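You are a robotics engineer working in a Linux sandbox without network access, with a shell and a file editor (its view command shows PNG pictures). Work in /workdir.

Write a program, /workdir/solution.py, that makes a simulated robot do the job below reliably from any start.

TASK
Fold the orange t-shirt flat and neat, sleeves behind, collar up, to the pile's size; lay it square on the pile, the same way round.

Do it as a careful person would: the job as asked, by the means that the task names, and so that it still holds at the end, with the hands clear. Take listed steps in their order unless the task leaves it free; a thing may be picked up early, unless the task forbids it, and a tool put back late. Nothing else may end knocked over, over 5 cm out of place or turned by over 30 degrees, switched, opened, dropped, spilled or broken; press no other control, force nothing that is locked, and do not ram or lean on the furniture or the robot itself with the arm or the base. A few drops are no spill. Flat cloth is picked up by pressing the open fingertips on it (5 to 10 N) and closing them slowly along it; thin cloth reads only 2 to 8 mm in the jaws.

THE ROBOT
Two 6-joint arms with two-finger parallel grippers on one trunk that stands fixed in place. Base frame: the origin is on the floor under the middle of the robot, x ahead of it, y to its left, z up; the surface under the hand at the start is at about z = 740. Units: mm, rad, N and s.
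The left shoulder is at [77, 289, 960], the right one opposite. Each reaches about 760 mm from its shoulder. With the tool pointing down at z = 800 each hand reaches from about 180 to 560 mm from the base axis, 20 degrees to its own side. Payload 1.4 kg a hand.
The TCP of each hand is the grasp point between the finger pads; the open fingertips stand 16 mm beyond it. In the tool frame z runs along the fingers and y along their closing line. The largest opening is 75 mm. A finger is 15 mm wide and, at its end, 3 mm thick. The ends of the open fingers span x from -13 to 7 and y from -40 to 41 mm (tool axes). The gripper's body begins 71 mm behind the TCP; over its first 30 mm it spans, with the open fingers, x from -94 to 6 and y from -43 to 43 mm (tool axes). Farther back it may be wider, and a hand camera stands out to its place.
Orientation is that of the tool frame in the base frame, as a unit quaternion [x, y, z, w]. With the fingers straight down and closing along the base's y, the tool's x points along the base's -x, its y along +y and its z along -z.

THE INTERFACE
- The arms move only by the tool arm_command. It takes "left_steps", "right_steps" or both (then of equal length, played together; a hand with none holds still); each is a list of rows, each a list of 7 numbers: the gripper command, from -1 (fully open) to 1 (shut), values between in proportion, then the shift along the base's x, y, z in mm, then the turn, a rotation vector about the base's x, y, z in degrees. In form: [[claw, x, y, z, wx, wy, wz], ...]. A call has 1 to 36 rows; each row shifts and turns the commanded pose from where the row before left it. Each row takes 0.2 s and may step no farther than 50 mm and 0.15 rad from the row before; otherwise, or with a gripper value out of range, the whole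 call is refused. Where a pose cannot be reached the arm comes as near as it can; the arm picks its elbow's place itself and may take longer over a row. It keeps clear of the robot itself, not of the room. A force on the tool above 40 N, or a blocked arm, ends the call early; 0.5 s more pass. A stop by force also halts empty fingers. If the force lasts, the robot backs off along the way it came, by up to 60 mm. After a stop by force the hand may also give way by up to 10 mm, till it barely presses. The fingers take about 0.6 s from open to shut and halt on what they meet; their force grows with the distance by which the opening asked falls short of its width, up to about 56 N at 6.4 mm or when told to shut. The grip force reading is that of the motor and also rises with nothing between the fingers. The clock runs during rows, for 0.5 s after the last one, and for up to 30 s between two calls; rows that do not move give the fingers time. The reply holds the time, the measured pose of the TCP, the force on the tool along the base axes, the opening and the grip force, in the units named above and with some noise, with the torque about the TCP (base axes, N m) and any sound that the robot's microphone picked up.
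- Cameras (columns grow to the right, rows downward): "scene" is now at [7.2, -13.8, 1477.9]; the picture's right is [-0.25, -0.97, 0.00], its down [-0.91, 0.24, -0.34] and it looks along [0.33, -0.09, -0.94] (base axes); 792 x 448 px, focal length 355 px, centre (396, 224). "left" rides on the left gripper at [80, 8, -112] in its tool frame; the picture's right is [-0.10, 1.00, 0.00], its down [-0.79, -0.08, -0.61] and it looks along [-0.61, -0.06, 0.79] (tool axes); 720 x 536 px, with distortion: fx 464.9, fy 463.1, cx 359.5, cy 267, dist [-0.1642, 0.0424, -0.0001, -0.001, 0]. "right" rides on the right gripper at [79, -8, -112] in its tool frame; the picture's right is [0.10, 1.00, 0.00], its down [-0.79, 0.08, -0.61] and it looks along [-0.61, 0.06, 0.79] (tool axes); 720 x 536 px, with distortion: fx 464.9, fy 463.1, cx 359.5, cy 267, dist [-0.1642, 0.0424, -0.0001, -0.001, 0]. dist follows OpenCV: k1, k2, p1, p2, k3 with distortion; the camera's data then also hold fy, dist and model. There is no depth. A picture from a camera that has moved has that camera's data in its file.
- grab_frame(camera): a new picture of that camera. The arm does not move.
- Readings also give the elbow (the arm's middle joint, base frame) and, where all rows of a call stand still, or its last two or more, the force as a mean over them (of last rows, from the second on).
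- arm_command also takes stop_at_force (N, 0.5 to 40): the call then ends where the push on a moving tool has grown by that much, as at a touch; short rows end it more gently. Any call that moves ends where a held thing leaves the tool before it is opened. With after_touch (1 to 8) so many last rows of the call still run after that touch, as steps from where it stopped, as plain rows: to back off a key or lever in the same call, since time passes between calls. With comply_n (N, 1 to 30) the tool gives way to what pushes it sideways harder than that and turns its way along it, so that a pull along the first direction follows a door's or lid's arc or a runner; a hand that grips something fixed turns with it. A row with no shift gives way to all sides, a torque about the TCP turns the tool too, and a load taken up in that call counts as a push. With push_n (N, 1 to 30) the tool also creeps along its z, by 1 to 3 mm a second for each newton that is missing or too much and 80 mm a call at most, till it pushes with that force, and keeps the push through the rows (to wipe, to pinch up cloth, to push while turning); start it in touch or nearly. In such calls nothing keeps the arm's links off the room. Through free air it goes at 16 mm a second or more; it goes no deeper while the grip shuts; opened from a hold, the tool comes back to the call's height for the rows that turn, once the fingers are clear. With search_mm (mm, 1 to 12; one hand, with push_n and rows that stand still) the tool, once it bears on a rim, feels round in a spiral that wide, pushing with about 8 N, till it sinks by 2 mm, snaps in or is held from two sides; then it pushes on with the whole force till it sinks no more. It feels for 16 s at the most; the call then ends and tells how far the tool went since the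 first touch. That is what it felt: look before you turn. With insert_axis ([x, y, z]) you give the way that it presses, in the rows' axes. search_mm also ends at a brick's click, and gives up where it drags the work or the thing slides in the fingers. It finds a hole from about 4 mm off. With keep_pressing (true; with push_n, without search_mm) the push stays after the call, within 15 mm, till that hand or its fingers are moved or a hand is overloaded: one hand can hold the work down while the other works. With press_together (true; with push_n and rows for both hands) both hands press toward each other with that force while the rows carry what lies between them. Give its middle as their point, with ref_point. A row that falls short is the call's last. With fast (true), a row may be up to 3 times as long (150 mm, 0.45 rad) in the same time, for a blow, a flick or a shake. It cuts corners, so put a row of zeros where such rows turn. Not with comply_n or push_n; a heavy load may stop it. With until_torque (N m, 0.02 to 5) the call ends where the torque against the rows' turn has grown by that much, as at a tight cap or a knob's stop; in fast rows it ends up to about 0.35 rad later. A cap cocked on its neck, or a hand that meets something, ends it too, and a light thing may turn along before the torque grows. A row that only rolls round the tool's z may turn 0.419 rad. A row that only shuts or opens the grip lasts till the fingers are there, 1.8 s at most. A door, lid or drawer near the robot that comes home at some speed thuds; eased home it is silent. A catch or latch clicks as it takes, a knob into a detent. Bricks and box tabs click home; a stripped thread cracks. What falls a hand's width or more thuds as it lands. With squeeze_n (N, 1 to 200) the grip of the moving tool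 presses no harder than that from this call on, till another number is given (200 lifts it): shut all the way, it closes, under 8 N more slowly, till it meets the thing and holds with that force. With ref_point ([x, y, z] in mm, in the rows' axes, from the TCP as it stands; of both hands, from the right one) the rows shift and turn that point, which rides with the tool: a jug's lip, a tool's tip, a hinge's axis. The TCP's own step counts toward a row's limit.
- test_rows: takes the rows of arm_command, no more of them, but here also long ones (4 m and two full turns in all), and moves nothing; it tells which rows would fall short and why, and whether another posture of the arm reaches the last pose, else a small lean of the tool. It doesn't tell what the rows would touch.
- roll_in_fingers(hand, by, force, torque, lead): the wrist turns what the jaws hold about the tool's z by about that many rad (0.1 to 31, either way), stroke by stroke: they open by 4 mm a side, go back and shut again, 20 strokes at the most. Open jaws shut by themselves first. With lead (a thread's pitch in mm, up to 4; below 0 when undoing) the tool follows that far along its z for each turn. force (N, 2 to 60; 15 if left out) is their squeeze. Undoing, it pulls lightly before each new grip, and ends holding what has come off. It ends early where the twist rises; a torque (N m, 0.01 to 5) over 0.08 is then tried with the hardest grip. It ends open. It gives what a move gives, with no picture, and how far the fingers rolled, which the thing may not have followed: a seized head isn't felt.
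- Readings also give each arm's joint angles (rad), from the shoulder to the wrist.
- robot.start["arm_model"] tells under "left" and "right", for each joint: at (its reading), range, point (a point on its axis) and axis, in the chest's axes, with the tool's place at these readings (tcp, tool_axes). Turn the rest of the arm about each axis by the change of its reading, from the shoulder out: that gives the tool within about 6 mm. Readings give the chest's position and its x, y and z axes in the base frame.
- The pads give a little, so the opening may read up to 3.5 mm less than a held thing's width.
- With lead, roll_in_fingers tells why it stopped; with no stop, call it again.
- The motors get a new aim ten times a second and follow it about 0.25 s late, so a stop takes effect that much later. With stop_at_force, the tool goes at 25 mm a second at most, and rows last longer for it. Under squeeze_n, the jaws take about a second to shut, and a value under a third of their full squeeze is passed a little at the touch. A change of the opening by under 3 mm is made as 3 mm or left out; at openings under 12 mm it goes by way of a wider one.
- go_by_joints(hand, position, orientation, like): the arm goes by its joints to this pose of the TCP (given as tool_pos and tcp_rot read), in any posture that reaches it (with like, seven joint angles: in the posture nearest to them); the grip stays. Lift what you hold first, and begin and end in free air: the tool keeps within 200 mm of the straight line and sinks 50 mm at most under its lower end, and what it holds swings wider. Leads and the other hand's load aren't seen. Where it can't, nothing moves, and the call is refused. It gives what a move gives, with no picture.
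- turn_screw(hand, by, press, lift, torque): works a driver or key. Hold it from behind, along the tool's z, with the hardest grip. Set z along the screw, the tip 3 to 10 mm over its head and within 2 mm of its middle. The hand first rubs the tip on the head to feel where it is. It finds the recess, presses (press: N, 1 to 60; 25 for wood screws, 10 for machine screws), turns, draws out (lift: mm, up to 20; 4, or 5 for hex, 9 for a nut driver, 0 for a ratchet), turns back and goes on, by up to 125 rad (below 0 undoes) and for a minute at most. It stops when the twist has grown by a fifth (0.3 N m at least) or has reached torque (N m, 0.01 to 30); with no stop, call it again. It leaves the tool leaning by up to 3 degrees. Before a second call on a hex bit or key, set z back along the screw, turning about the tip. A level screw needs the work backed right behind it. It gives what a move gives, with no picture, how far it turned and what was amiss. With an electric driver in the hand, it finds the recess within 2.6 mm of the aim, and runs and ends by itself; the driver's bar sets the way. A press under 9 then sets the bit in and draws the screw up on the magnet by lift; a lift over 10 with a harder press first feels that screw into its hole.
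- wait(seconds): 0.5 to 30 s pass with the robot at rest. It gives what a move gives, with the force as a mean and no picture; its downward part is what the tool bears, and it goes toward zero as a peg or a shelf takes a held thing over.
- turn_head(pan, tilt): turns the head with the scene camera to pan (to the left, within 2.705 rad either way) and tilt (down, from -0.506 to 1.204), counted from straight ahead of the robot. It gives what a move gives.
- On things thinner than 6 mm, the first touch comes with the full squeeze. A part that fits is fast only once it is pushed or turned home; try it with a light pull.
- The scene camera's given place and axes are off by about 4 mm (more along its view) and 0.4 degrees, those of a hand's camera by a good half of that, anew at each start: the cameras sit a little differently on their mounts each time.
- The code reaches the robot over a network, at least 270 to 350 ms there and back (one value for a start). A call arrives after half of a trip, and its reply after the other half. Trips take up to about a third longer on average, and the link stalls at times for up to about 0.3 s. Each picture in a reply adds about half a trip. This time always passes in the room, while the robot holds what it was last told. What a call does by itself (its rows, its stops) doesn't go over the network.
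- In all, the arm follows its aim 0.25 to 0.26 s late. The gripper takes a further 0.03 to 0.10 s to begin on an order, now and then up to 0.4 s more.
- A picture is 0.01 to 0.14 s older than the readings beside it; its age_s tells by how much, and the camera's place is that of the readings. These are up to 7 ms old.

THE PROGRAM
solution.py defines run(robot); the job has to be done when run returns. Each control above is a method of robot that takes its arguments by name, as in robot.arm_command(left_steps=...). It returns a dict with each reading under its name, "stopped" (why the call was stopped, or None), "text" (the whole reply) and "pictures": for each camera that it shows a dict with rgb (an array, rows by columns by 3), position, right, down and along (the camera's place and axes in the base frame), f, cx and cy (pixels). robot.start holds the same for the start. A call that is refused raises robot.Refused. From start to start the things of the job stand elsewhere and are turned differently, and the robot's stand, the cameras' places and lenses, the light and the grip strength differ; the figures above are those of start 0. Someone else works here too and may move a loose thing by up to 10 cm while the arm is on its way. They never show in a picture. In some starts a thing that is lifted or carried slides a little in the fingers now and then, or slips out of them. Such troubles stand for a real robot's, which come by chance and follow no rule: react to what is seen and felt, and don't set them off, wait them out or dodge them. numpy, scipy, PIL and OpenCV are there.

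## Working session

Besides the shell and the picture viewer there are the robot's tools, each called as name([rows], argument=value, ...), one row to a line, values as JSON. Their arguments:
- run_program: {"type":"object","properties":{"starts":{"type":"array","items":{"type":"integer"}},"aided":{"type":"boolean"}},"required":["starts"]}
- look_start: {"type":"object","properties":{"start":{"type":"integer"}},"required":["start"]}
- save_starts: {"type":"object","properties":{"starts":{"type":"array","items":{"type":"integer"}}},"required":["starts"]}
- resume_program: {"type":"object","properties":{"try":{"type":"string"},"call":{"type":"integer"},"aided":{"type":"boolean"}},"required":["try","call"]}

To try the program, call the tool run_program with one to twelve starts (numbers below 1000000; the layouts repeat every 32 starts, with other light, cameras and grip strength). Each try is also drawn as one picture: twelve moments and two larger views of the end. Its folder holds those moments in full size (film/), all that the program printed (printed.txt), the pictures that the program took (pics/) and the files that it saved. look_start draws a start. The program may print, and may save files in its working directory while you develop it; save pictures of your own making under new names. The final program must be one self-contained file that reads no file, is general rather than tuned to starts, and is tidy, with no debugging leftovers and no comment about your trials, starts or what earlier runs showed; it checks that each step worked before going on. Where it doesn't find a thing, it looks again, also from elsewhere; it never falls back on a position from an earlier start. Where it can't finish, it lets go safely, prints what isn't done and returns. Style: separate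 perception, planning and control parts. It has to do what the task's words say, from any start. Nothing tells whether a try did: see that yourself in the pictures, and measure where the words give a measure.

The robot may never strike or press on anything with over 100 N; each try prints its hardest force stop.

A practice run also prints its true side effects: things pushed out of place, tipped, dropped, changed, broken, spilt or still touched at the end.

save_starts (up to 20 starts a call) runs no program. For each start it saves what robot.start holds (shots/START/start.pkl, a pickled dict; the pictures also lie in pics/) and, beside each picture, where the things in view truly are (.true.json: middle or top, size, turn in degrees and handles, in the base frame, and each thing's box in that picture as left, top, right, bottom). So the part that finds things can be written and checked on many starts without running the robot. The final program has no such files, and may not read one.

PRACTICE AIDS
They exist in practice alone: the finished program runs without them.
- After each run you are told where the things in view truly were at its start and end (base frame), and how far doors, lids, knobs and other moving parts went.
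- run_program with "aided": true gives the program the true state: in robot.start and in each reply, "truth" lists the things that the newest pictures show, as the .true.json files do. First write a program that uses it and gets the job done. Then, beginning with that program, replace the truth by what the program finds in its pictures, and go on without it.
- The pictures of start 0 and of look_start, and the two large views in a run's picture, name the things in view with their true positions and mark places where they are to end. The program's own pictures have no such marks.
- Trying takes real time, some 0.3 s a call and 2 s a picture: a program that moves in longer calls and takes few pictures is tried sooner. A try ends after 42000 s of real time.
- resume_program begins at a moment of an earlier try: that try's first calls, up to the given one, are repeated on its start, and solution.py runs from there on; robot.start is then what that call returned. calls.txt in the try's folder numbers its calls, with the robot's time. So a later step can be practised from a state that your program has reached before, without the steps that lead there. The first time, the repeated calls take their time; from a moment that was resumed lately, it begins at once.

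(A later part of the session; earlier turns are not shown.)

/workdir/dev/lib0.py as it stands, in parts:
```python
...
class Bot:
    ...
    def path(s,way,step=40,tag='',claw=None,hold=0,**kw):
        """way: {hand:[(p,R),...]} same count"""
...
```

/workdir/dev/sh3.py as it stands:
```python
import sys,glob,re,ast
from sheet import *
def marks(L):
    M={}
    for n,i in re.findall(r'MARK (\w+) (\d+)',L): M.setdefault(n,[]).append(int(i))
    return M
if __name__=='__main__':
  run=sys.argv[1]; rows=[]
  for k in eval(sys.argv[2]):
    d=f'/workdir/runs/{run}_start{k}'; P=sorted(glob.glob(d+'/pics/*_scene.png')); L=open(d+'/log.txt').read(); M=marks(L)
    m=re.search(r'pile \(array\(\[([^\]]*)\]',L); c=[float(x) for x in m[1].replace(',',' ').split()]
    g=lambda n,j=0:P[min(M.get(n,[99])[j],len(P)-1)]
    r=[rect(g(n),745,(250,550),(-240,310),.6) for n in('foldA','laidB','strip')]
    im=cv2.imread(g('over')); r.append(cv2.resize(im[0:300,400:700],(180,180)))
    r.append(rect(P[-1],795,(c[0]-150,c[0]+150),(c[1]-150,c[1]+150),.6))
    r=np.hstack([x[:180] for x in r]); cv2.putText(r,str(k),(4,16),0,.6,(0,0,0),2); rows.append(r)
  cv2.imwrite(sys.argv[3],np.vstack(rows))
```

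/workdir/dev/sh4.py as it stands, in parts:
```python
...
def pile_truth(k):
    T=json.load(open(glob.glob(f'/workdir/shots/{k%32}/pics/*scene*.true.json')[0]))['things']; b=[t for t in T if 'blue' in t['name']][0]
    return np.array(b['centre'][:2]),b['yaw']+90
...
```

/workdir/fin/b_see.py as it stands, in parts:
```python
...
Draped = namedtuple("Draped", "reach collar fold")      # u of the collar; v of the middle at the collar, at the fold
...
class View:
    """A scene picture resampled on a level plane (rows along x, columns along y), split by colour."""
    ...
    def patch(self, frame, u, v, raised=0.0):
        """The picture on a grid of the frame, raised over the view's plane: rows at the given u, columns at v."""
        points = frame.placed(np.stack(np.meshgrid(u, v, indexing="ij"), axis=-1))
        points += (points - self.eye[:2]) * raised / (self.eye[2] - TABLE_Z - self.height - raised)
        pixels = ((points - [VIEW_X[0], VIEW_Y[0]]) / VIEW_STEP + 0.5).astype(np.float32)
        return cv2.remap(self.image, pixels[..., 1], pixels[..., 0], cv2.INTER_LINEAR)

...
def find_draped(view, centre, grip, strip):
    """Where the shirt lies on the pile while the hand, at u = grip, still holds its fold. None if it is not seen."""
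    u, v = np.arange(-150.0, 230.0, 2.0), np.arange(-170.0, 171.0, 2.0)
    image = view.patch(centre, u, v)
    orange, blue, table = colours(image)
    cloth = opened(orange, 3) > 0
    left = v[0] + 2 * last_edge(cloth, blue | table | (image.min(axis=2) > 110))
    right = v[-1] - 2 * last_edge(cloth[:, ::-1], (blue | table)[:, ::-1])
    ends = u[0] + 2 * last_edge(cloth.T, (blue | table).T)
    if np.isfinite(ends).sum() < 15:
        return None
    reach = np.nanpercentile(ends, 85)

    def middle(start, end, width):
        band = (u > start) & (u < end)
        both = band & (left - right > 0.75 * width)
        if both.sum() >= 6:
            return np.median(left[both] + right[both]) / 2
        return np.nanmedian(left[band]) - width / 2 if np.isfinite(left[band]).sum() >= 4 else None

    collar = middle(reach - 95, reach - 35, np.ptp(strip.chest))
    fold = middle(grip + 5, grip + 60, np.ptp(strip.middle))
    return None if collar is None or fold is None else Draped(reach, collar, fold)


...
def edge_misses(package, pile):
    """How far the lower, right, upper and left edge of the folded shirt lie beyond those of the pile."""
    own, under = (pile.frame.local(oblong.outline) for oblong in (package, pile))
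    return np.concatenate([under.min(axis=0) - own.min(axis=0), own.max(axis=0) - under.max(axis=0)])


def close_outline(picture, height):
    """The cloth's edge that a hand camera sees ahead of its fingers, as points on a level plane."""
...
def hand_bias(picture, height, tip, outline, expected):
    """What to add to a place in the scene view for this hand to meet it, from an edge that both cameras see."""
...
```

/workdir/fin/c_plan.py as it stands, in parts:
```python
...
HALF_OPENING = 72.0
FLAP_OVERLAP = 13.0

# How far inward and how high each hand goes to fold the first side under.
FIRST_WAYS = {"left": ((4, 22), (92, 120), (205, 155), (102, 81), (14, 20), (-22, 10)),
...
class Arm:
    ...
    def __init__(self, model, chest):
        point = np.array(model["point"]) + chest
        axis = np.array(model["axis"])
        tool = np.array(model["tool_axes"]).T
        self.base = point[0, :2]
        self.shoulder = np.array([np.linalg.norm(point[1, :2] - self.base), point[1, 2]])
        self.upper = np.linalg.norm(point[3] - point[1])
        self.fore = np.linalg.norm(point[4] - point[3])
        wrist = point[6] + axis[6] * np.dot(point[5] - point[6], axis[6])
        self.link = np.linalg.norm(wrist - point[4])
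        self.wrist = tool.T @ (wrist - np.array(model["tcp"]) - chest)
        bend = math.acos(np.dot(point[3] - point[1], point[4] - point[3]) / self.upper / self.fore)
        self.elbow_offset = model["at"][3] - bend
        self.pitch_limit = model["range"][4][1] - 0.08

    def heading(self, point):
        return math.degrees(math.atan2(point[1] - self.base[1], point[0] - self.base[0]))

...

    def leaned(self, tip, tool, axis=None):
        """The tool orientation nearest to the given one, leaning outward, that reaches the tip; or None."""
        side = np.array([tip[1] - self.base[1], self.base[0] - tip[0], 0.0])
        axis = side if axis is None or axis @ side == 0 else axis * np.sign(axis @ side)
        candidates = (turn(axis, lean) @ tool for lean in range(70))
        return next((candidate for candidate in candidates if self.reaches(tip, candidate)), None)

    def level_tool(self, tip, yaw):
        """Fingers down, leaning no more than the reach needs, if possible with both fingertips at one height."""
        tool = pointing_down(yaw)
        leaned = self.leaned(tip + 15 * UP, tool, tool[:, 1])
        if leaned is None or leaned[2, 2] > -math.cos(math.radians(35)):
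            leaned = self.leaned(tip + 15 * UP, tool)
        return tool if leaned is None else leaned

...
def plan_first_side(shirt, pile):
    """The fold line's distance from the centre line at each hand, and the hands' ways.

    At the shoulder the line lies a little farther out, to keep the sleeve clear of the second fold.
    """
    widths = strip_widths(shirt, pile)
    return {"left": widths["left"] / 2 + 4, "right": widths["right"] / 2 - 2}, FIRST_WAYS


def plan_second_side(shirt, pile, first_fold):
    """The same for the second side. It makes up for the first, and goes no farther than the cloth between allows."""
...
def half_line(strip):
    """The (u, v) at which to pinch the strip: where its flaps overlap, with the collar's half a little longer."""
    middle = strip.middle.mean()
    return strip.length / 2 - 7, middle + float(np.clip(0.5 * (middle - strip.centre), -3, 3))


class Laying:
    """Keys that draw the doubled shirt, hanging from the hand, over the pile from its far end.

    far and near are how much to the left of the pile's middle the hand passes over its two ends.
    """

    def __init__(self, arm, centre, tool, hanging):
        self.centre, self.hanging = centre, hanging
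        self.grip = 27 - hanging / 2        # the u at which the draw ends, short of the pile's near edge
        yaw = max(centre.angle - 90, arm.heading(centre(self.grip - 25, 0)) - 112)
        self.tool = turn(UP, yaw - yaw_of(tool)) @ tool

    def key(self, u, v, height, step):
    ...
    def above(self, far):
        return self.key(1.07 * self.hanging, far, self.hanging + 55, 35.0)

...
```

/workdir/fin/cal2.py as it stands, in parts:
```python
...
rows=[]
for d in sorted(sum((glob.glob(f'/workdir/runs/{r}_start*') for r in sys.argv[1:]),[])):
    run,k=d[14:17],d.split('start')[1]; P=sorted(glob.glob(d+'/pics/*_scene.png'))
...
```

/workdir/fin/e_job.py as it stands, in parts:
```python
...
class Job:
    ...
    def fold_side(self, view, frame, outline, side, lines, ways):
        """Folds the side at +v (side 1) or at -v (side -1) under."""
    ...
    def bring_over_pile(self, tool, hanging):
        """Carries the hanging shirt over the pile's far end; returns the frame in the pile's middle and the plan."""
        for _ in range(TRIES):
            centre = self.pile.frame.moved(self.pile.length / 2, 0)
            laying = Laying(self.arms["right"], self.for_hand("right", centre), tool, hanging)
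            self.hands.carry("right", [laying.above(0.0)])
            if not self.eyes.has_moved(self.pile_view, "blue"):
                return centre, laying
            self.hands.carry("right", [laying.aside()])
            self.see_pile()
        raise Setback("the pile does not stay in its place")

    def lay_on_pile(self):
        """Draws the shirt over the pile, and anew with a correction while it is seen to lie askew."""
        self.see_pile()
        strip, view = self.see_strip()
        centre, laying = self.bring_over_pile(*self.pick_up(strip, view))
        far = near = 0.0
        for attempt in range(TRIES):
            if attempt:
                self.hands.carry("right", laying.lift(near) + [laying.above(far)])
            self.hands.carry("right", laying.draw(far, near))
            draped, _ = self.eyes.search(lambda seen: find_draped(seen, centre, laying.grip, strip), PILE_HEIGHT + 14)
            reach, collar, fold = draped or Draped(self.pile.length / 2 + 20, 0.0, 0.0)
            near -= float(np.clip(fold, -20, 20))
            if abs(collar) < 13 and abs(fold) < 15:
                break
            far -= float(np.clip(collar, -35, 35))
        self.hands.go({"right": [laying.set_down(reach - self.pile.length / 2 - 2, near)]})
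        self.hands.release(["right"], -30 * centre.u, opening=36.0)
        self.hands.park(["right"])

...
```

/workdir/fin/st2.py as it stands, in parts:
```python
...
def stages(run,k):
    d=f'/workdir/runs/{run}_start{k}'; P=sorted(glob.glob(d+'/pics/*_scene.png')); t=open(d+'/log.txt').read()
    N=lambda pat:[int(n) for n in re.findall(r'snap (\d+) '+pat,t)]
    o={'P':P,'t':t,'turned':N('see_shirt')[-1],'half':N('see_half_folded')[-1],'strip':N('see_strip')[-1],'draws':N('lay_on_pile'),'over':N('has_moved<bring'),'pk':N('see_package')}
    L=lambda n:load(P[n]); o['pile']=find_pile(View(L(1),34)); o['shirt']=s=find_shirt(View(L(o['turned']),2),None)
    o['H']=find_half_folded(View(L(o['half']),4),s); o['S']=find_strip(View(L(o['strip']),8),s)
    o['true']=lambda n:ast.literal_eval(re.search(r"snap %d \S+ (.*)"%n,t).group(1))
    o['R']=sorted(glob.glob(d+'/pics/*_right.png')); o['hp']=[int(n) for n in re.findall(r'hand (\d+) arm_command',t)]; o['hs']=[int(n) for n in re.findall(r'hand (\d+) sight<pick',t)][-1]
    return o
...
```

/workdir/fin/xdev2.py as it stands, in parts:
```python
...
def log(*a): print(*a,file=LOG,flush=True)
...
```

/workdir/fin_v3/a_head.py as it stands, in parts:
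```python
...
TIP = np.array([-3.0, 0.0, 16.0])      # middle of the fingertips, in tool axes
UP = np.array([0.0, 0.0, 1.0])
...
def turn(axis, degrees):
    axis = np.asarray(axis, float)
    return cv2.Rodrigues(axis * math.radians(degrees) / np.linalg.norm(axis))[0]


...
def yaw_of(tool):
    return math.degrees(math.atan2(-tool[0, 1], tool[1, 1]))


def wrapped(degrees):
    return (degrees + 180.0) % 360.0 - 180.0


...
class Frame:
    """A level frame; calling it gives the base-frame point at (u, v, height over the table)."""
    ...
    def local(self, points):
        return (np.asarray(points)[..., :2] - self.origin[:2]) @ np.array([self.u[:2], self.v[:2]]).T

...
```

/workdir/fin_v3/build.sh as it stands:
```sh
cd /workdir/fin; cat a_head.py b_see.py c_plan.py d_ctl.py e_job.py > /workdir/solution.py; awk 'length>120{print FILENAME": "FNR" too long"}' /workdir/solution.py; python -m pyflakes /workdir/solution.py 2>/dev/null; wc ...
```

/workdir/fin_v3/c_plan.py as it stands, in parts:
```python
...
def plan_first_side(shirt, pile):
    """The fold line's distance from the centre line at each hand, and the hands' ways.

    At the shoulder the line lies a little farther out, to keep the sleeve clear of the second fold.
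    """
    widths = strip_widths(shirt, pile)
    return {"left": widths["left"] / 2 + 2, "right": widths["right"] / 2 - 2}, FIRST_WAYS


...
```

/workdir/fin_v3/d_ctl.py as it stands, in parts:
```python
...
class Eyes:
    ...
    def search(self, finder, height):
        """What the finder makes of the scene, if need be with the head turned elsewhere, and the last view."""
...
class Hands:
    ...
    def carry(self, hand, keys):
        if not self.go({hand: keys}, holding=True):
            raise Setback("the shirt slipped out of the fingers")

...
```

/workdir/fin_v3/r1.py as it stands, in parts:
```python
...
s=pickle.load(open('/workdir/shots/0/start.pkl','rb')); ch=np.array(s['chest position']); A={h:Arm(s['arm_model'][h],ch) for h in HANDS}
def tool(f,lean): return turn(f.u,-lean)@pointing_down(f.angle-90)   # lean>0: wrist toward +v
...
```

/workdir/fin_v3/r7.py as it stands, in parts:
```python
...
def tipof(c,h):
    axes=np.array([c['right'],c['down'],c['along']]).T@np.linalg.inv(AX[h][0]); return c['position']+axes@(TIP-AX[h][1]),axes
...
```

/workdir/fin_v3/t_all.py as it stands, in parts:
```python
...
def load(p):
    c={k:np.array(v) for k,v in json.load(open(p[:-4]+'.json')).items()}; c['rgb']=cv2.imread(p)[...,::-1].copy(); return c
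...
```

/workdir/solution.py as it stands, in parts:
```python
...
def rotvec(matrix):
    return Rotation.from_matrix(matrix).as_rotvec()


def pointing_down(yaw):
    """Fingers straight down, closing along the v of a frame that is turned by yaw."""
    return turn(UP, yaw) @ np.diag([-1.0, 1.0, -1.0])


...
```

View /tmp/a.png

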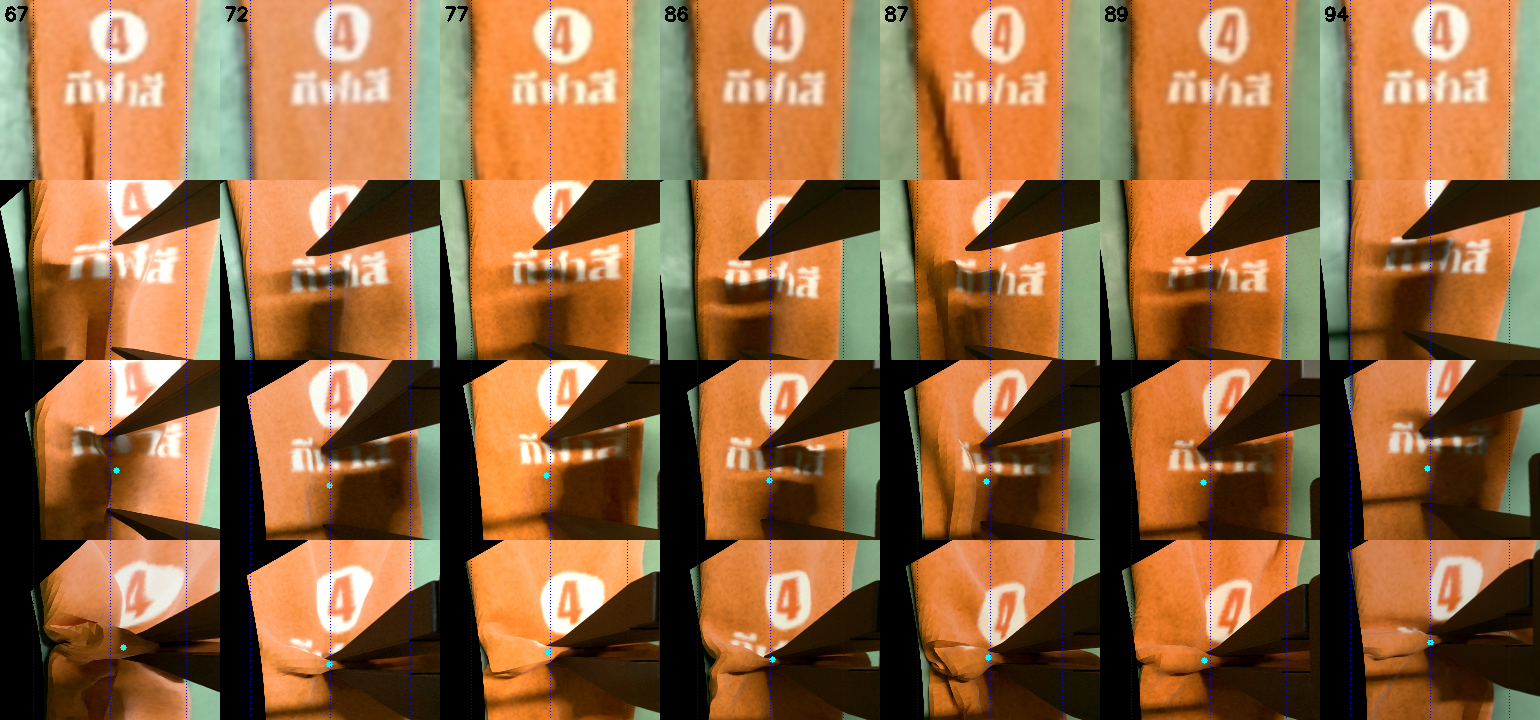

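```bash
cd /workdir/fin; python - <<'EOF'
import glob,re
L=[]
for d in sorted(glob.glob('/workdir/runs/0[12]*_start*')):
    run,k=d[14:17],d.split('start')[1]
    if not '012'<=run<='021' or not glob.glob(d+'/log.txt'): continue
    t=open(d+'/log.txt').read()
    if 'MARK strip' not in t or 'MARK end' not in t: continue
    w=[float(x) for x in re.findall(r"PINCH \S+ \{'right': ([\d.]+)\}",t.split('MARK strip')[-1])]
    if w and (w[-1]<7.2 or len(w)>1): L.append((run,int(k),w))
for l in L: print(*l)
thin=[(r,k,-1,795) for r,k,w in L if w[-1]<7.2][-12:]
open('/tmp/thin.txt','w').write(repr(thin))
EOF
cd ../dev; python sh4.py "$(cat /tmp/thin.txt)" /tmp/s2.png; python -c "
import cv2; im=cv2.imread('/tmp/s2.png'); cv2.imwrite('/tmp/s2.png',cv2.resize(im,None,fx=.7,fy=.7,interpolation=cv2.INTER_AREA))"
```

```text
021 18 [6.9, 5.9, 7.9]
021 32 [7.0, 8.2]
021 41 [6.2, 6.8, 7.1]
```

View /tmp/s2.png

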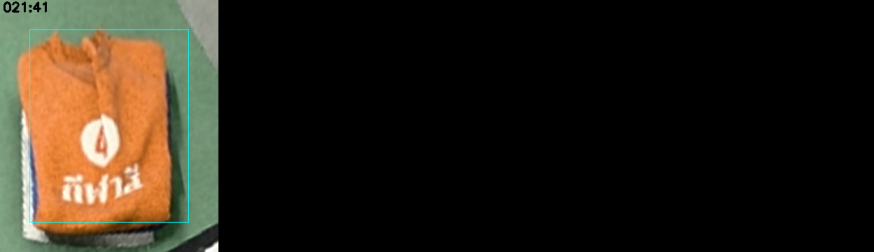

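```bash
cd /workdir/fin; for r in 012 015 018 020; do d=$(ls -d ../runs/${r}_start* | head -1); echo "== $r"; grep -n "PINCH\|MARK" $d/log.txt | cut -c1-110 | tail -8; done; python - <<'EOF'
import glob,re
for run in ['%03d'%i for i in range(10,21)]:
    o=[]
    for d in sorted(glob.glob(f'/workdir/runs/{run}_start*')):
        if not glob.glob(d+'/log.txt'): continue
        t=open(d+'/log.txt').read()
        if 'MARK strip' not in t: continue
        w=[l for l in t.split('MARK strip')[-1].split('\n') if 'PINCH' in l]
        o.append(d.split('start')[1]+':'+'/'.join(re.findall(r"\d+\.\d+",l)[-1] for l in w))
    print(run,*o)
EOF
```

```text
== 012
== 015
33:MARK laidB 4
41:MARK strip 6
51:MARK pinched 7
55:MARK hang 8
59:MARK over 9
62:MARK lay 10
66:MARK lay 11
71:MARK end 12
== 018
11:MARK rotated 2
24:MARK foldA 3
35:MARK laidB 4
39:MARK strip 5
52:MARK over 6
55:MARK lay 7
61:MARK end 8
== 020
13:MARK rotated 2
25:MARK topA 3
31:MARK foldA 4
43:MARK topB 5
49:MARK strip 6
62:MARK over 7
65:MARK lay 8
84:MARK end 9
010
011
012
013
014
015 1: 13: 19: 22: 24: 25: 29: 3: 4: 6: 8:
016 1: 11: 13: 19: 24: 25: 29: 3: 4: 6: 8:
017 1: 11: 13: 19: 22: 24: 25: 29: 3: 4: 6: 8:
018 22: 25: 32: 34: 37: 39: 41: 42: 44: 46: 48: 49:
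019 15: 18: 20: 21: 23: 26: 27: 28: 30: 31: 41: 46:
020 13: 18: 21: 23: 26: 28: 30: 31: 32: 37: 41: 48:grep: ../runs/012_start6/log.txt: No such file or directory
```

```bash
cd /workdir/fin; python - <<'EOF'
import glob,re
L=[]
for run in ['%03d'%i for i in range(16,21)]:
    o=[]
    for d in sorted(glob.glob(f'/workdir/runs/{run}_start*')):
        t=open(d+'/log.txt').read()
        if 'MARK strip' not in t or 'MARK over' not in t: continue
        seg=t.split('MARK strip')[-1].split('MARK over')[0]
        w=[float(m[-1]) for l in seg.split('\n') if (m:=re.findall(r" w(\d+\.\d+)",l)) and float(m[-1])<16]
        o.append(d.split('start')[1]+':'+'/'.join(map(str,w)))
        if w and len(w)>=3 and w[-3]<7.2: L.append((run,int(d.split('start')[1]),-1,795))
    print(run,*o)
open('/tmp/thin.txt','w').write(repr(L[-12:]))
EOF
cd ../dev; python sh4.py "$(cat /tmp/thin.txt)" /tmp/s2.png; python -c "
import cv2; im=cv2.imread('/tmp/s2.png'); cv2.imwrite('/tmp/s2.png',cv2.resize(im,None,fx=.7,fy=.7,interpolation=cv2.INTER_AREA))"
```

```text
016 1:6.7/5.6/7.6/7.3/7.0 11:6.5/7.3/7.6/7.3/7.3 13:6.8/7.0/7.3/7.0/6.8 19:3.1/6.6/6.5/6.0 24:4.2/6.1/6.1/5.7 25:4.4/4.6/4.4/4.4 29:6.8/7.2/6.8/6.8 3:4.4/7.0/7.0/6.7 4:4.3/7.4/7.2/7.0 6:4.2/6.9/6.6/6.3 8:4.2/6.0/5.4/5.1
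017 1:4.2/4.2/3.9 11:8.1/7.8/7.8 13:7.5/6.8/6.8 19:8.0/7.9/7.6 22:5.2/5.2/4.9 24:7.2/6.8/6.8 25:7.9/7.9/7.5 29:7.6/7.6/7.2 3:6.3/5.5/3.7 4:4.3/4.1/3.6 6:6.9/3.9/3.6 8:4.5/4.2/4.2
018 22:8.1/7.8/7.3 25:8.8/8.4/8.1 32:8.0/7.6/7.2 34:8.2/7.9/7.8 37:8.4/8.2/7.8 39:7.7/7.5/7.2 41:6.8/4.3/4.3/4.0 42:9.0/8.7/8.4 44:9.0/8.6/7.8 46:8.0/7.6/7.2 48:8.2/7.4/7.2 49:7.2/6.8/6.5
019 15:8.3/8.0/7.4 18:4.3/4.3/4.0 20:7.6/7.3/7.3 21:7.7/7.3/7.0 23:7.8/7.1/6.8 26:8.6/8.4/8.1 27:6.8/6.6/6.3 28:4.1/4.1/3.8 30:5.5/5.3/5.1 31:6.6/6.5/6.1 41:7.8/7.4/6.8 46:7.2/7.0/6.4
020 13:8.8/8.6/8.1 18:7.9/7.9/7.6 21:7.3/7.0/6.6 23:7.8/7.4/7.1 26:8.8/8.8/8.6 28:7.2/7.0/6.7 30:6.6/6.2/4.4 31:6.8/6.5/5.0 32:8.4/7.8/7.6 37:6.8/6.4/6.2 41:8.1/7.4/7.1 48:8.2/7.4/7.2
```

View /tmp/s2.png

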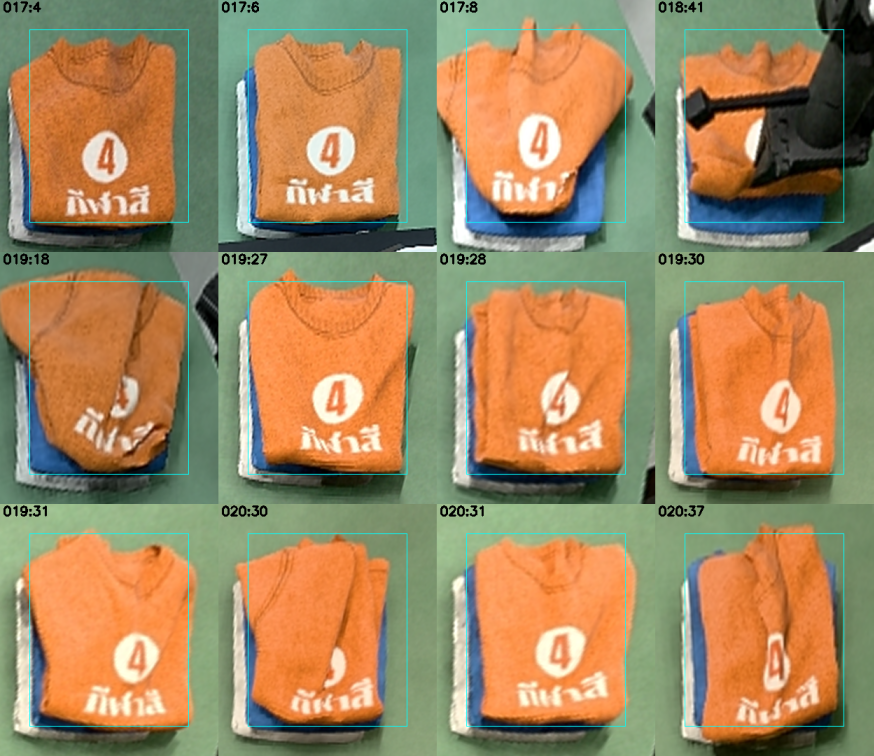

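```bash
cd /workdir/fin; cat > strips.py <<'EOF'
import stages as S1, st2 as S2
from st2 import *
ims=[]
for d in sorted(sum((glob.glob(f'/workdir/runs/{r}_start*') for r in sys.argv[1:]),[])):
    run,k=d[14:17],d.split('start')[1]; P=sorted(glob.glob(d+'/pics/*_scene.png'))
    o=S2.stages(run,k) if run>='026' and glob.glob(d+'/log.txt') else S1.stages(run,k); st=o['S']
    im=View(load(P[o['strip']]),8).patch(st.frame,np.arange(465,-15,-1.6),np.arange(102,-102,-1.6)); g=im[...,:2].sum(2); m=np.median(g[50:250,35:95])
    im=np.clip(128+(g/m-1)*330,0,255).astype('u1'); im=cv2.cvtColor(im,cv2.COLOR_GRAY2BGR); cv2.putText(im,k,(45,285),0,.6,(0,0,255),2); ims.append(im)
while len(ims)%12: ims.append(ims[0]*0)
cv2.imwrite('/tmp/a.png',np.vstack([np.hstack(ims[i:i+12]) for i in range(0,len(ims),12)]))
EOF
python strips.py 025 026
```

```text
(no output)
```

View /tmp/a.png

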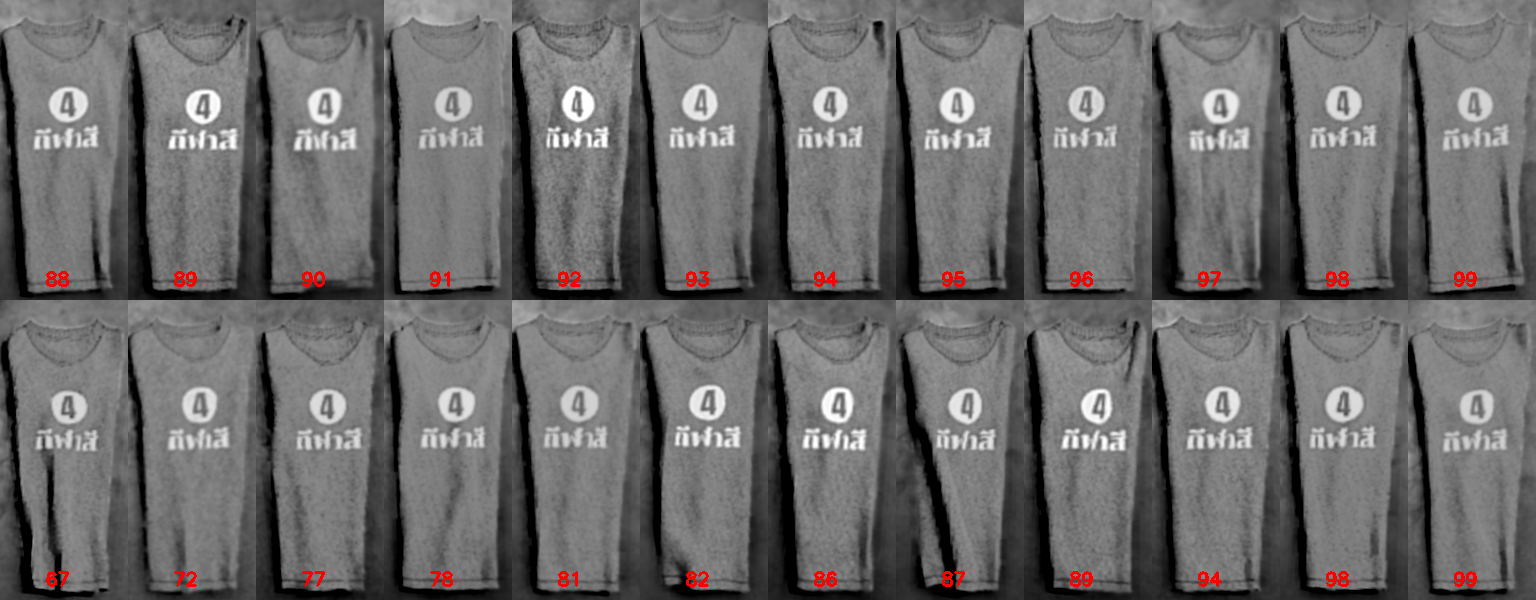

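```bash
cd /workdir/fin; cat > b2.py <<'EOF'
from st2 import *
from r7 import tipof
for d in sorted(sum((glob.glob(f'/workdir/runs/{r}_start*') for r in sys.argv[1:]),[])):
    run,k=d[14:17],d.split('start')[1]; o=stages(run,k); h=o['H']; s=o['shirt']; st=o['S']; L=s.length
    l2,w=plan_second_side(s,o['pile'],h.fold)
    seg=o['t'].split('see_half_folded<fold_second')[-1].split('see_strip')[0]
    tips=lambda l,c:np.array([float(x) for x in re.search(r'\| %s \[([^]]*)\]'%c,l).group(1).split()])
    pin=[l for l in seg.split('\n') if 'pinch<fold_side(9)' in l]; end=[l for l in seg.split('\n') if l.startswith('t=') and ' fold_side<fold_second' in l][-1]
    pr=[l for l in pin if '| r' in l][-1]; own=h.frame.local(st.outline); e=lambda u,sg:np.median(own[(abs(own[:,0]-u)<12)&(sg*own[:,1]>0),1])
    c=load([p for p in o['R'] if int(p.split('/')[-1][:3])<int(o['P'][o['strip']].split('/')[-1][:3])][-1]); b=hand_bias(c,4,tipof(c,'right')[0],h.outline,np.zeros(2)); bv=b@h.frame.v[:2]
    print(k,'Ahem %.0f line %.0f pinch v %.0f end v %.0f z %.0f'%(np.polyval(h.fold,27),l2['right'],h.frame.local(tips(pr,'r'))[1]-bv,h.frame.local(tips(end,'r'))[1]-bv,tips(end,'r')[2]),'strip hem L/R %.0f %.0f'%(e(35,1),e(35,-1)),'dL',np.array([e(u,1)-np.polyval(h.fold,u) for u in (35,120,215,300,380)]),len(pin),re.findall(r'w([\d.]+)',pr)[-1])
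EOF
python b2.py 026; ls ../runs/026_start87/film; python - <<'EOF'
import sys; sys.path.insert(0,'/workdir/fin')
from st2 import *
ims=[]
for k in (67,87,82,81):
    o=stages('026',k); P=o['P']; F=o['H'].frame
    for n,z in ((o['half'],4),(o['strip'],8)):
        im=View(load(P[n]),z).patch(F,np.arange(300,-20,-1.),np.arange(110,-75,-1.) if 0 else np.arange(105,-85,-1.)).astype('u1')[...,::-1].copy(); im[::4,105-60]=255; ims.append(im)
cv2.imwrite('/tmp/a.png',np.hstack(ims))
EOF
```

```text
67 Ahem 49 line 65 pinch v -62 end v -57 z 755 strip hem L/R 36 -87 dL [-13. -10. -14. -20. -19.] 1 3.1
72 Ahem 71 line 49 pinch v -48 end v -42 z 754 strip hem L/R 66 -73 dL [ -5.  -9. -16. -20. -17.] 1 3.5
77 Ahem 63 line 57 pinch v -55 end v -47 z 754 strip hem L/R 65 -71 dL [  1.  -5. -10. -23. -23.] 1 3.2
78 Ahem 60 line 64 pinch v -69 end v -60 z 755 strip hem L/R 67 -88 dL [  6.  -3. -11. -25. -28.] 1 3.4
81 Ahem 48 line 67 pinch v -62 end v -55 z 753 strip hem L/R 53 -78 dL [  5.  -4. -12. -21. -22.] 1 3.1
82 Ahem 53 line 69 pinch v -72 end v -63 z 755 strip hem L/R 57 -79 dL [  4.  -4. -16. -26. -26.] 1 4.3
86 Ahem 60 line 59 pinch v -58 end v -49 z 756 strip hem L/R 56 -69 dL [ -5. -11. -16. -24. -27.] 1 2.7
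87 Ahem 62 line 62 pinch v -60 end v -51 z 756 strip hem L/R 56 -69 dL [ -7. -11. -18. -25. -25.] 1 3.7
89 Ahem 60 line 60 pinch v -55 end v -46 z 754 strip hem L/R 58 -74 dL [ -3.  -7.  -9. -18. -17.] 1 3.2
94 Ahem 67 line 57 pinch v -55 end v -48 z 755 strip hem L/R 67 -71 dL [ -0.  -8. -12. -20. -17.] 1 3.1
98 Ahem 54 line 72 pinch v -68 end v -63 z 756 strip hem L/R 44 -86 dL [-11. -16. -20. -25. -28.] 1 3.4
99 Ahem 64 line 51 pinch v -48 end v -44 z 756 strip hem L/R 64 -67 dL [ -0. -10. -17. -23. -23.] 1 2.9
00_0s.png
01_9s.png
02_25s.png
03_36s.png
04_60s.png
05_71s.png
06_93s.png
07_98s.png
08_118s.png
09_134s.png
10_160s.png
11_161s.png
```

View /tmp/a.png

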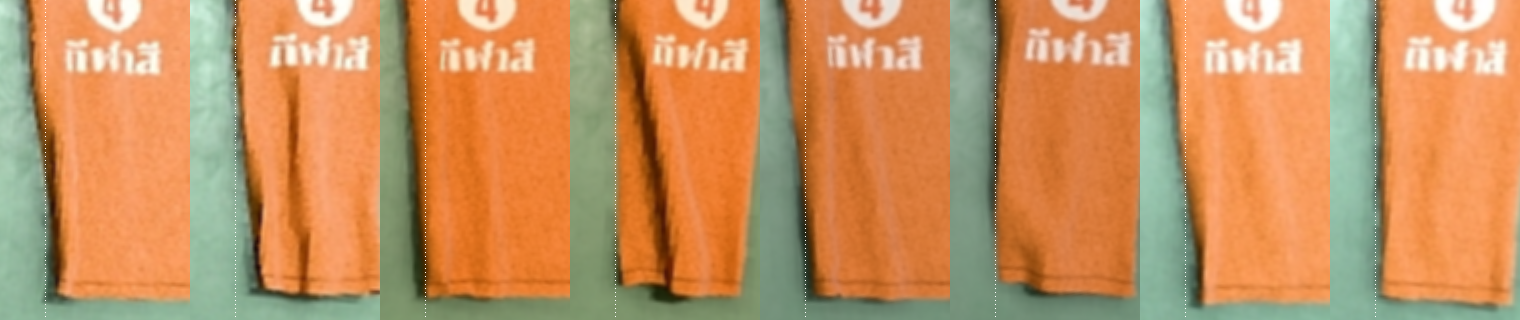

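```bash
cd /workdir/fin; cat > ed.py <<'EOF'
def sub(f,a,b):
    t=open(f).read(); assert t.count(a)==1,(f,a,t.count(a)); open(f,'w').write(t.replace(a,b))
EOF
python - <<'EOF'
from ed import sub
sub('c_plan.py','''        self.pitch_limit = model["range"][4][1] - 0.08
''','''        self.pitch_limit = model["range"][4][1] - 0.08
        self.roll_limit = model["range"][6][1] - 0.06
''')
sub('c_plan.py','''    def leaned(self, tip, tool, axis=None):''','''    def can_roll(self, tip, tool):
        """Whether the last joint can turn the fingers that way."""
        out = (tip + tool @ (self.wrist - TIP))[:2] - self.base
        unrolled = np.cross([-out[1], out[0], 0.0], tool[:, 2])
        return unrolled @ tool[:, 0] > math.cos(self.roll_limit) * np.linalg.norm(unrolled)

    def leaned(self, tip, tool, axis=None):''')
sub('c_plan.py','''        yaw = max(centre.angle - 90, arm.heading(centre(self.grip - 25, 0)) - 112)
        self.tool = turn(UP, yaw - yaw_of(tool)) @ tool
''','''        tools = [turn(UP, centre.angle - 90 + more - yaw_of(tool)) @ tool for more in range(90)]
        self.tool = next((own for own in tools if arm.can_roll(centre(self.grip - 50, 0), own)), tools[-1])
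''')
sub('c_plan.py','widths["left"] / 2 + 4, "right"','widths["left"] / 2 + 2, "right"')
sub('c_plan.py','return strip.length / 2 - 7, middle','return strip.length / 2 - 11, middle')
sub('e_job.py','''        far = near = 0.0
''','''        far, near = FIRST_DRAW
''')
sub('e_job.py','''            self.hands.carry("right", [laying.above(0.0)])''','''            self.hands.carry("right", [laying.above(FIRST_DRAW[0])])''')
sub('e_job.py','''            far -= float(np.clip(collar, -35, 35))''','''            far -= float(np.clip(1.4 * collar - 0.4 * fold, -35, 35))''')
sub('e_job.py','reach - self.pile.length / 2 - 2, near','reach - self.pile.length / 2 - 4, near')
sub('c_plan.py','''FLAP_OVERLAP = 13.0
''','''FLAP_OVERLAP = 13.0
FIRST_DRAW = (-12.0, 0.0)       # v of the hand over the pile's far and near end: the hanging collar drifts to the left
''')
sub('b_see.py','''    return None if collar is None or fold is None else Draped(reach, collar, fold)''','''    return None if collar is None or fold is None else Draped(reach, collar + 2, fold + 2)''') if 0 else None
sub('b_see.py','''    """How far the lower, right, upper and left edge of the folded shirt lie beyond those of the pile."""
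    own, under = (pile.frame.local(oblong.outline) for oblong in (package, pile))
    return np.concatenate([under.min(axis=0) - own.min(axis=0), own.max(axis=0) - under.max(axis=0)])''','''    """How far the lower, right, upper and left edge of the folded shirt lie beyond those of the pile.

    Seen at a slant, its thick sides widen the shirt's outline by about 5 mm all round.
    """
    own, under = (pile.frame.local(oblong.outline) for oblong in (package, pile))
    return np.concatenate([under.min(axis=0) - own.min(axis=0), own.max(axis=0) - under.max(axis=0)]) - 5''')
EOF
bash build.sh; python - <<'EOF'
import sys; sys.path.insert(0,'/workdir/fin')
from r1 import *
from sh4 import pile_truth
arm=A['right']; o=[]
for k in range(32):
    c,a=pile_truth(k); cen=Frame(c,a); lm=max(cen(u,90)[1] for u in(-108,108)); y=max(-185,lm+62)+215
    t=arm.level_tool(np.array([410,y,742.]),-3); L=Laying(arm,cen,t,203)
    old=max(cen.angle-90,arm.heading(cen(L.grip-25,0))-112)
    o.append('%d:lean%.0f dev%.0f(old %.0f)'%(k,math.degrees(math.acos(-t[2,2])),wrapped(yaw_of(L.tool)-cen.angle+90),old-cen.angle+90))
print(*o)
EOF
```

```text
1120 /workdir/solution.py
0:lean0 dev0(old 0) 1:lean0 dev0(old 0) 2:lean19 dev0(old 0) 3:lean27 dev17(old 3) 4:lean0 dev0(old 0) 5:lean0 dev0(old 0) 6:lean0 dev0(old 0) 7:lean0 dev0(old 0) 8:lean0 dev0(old 0) 9:lean0 dev0(old 0) 10:lean0 dev0(old 0) 11:lean2 dev0(old 0) 12:lean9 dev0(old 0) 13:lean0 dev0(old 0) 14:lean0 dev0(old 0) 15:lean0 dev0(old 0) 16:lean11 dev0(old 0) 17:lean3 dev0(old 2) 18:lean0 dev0(old 0) 19:lean0 dev0(old 0) 20:lean0 dev0(old 0) 21:lean0 dev0(old 0) 22:lean3 dev0(old 0) 23:lean0 dev0(old 0) 24:lean0 dev0(old 0) 25:lean0 dev0(old 0) 26:lean8 dev0(old 0) 27:lean0 dev0(old 0) 28:lean3 dev0(old 0) 29:lean0 dev0(old 0) 30:lean0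 dev0(old 0) 31:lean0 dev0(old 0)
```

```bash
cd /workdir/fin; python - <<'EOF'
from ed import sub
sub('c_plan.py','''        tools = [turn(UP, centre.angle - 90 + more - yaw_of(tool)) @ tool for more in range(90)]
        self.tool = next((own for own in tools if arm.can_roll(centre(self.grip - 50, 0), own)), tools[-1])
''','''        upright = pointing_down(centre.angle - 90)
        lean = rotvec(turn(UP, centre.angle - 90 - yaw_of(tool)) @ tool @ upright.T)
        tools = [cv2.Rodrigues(part * lean)[0] @ upright for part in np.linspace(1, 0, 11)]
        tools += [turn(UP, more) @ upright for more in range(90)]
        self.tool = next((own for own in tools if arm.can_roll(centre(self.grip - 50, 0), own)), tools[-1])
''')
sub('c_plan.py','''    far and near are how much to the left of the pile's middle the hand passes over its two ends.
''','''    far and near are how much to the left of the pile's middle the hand passes over its two ends. The hand keeps
    the lean that it picked the shirt up with, and lies square to the pile, as far as its wrist allows.
''')
EOF
bash build.sh; python - <<'EOF'
import sys; sys.path.insert(0,'/workdir/fin')
from r1 import *
from sh4 import pile_truth
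arm=A['right']; o=[]
for k in (2,3,16,17,28):
    c,a=pile_truth(k); cen=Frame(c,a); lm=max(cen(u,90)[1] for u in(-108,108)); y=max(-185,lm+62)+215
    t=arm.level_tool(np.array([410,y,742.]),-3); L=Laying(arm,cen,t,203)
    o.append('%d:lean%.0f->%.0f dev%.0f'%(k,math.degrees(math.acos(-t[2,2])),math.degrees(math.acos(-L.tool[2,2])),wrapped(yaw_of(L.tool)-cen.angle+90)))
print(*o)
EOF
sed -i "/s.grab_frame('right')/d" xdev2.py; cat xdev2.py >> ../solution.py; python fake3.py 021 18 | tail -2
```

```text
1124 /workdir/solution.py
2:lean19->19 dev0 3:lean27->5 dev0 16:lean11->11 dev0 17:lean3->3 dev0 28:lean3->3 dev0
The shirt is folded and lies on the pile: against the pile its length differs by -5 mm, its width by 3 mm, its edges by up to 5 mm and its direction by -2 degrees
18 time 157 calls 55
```

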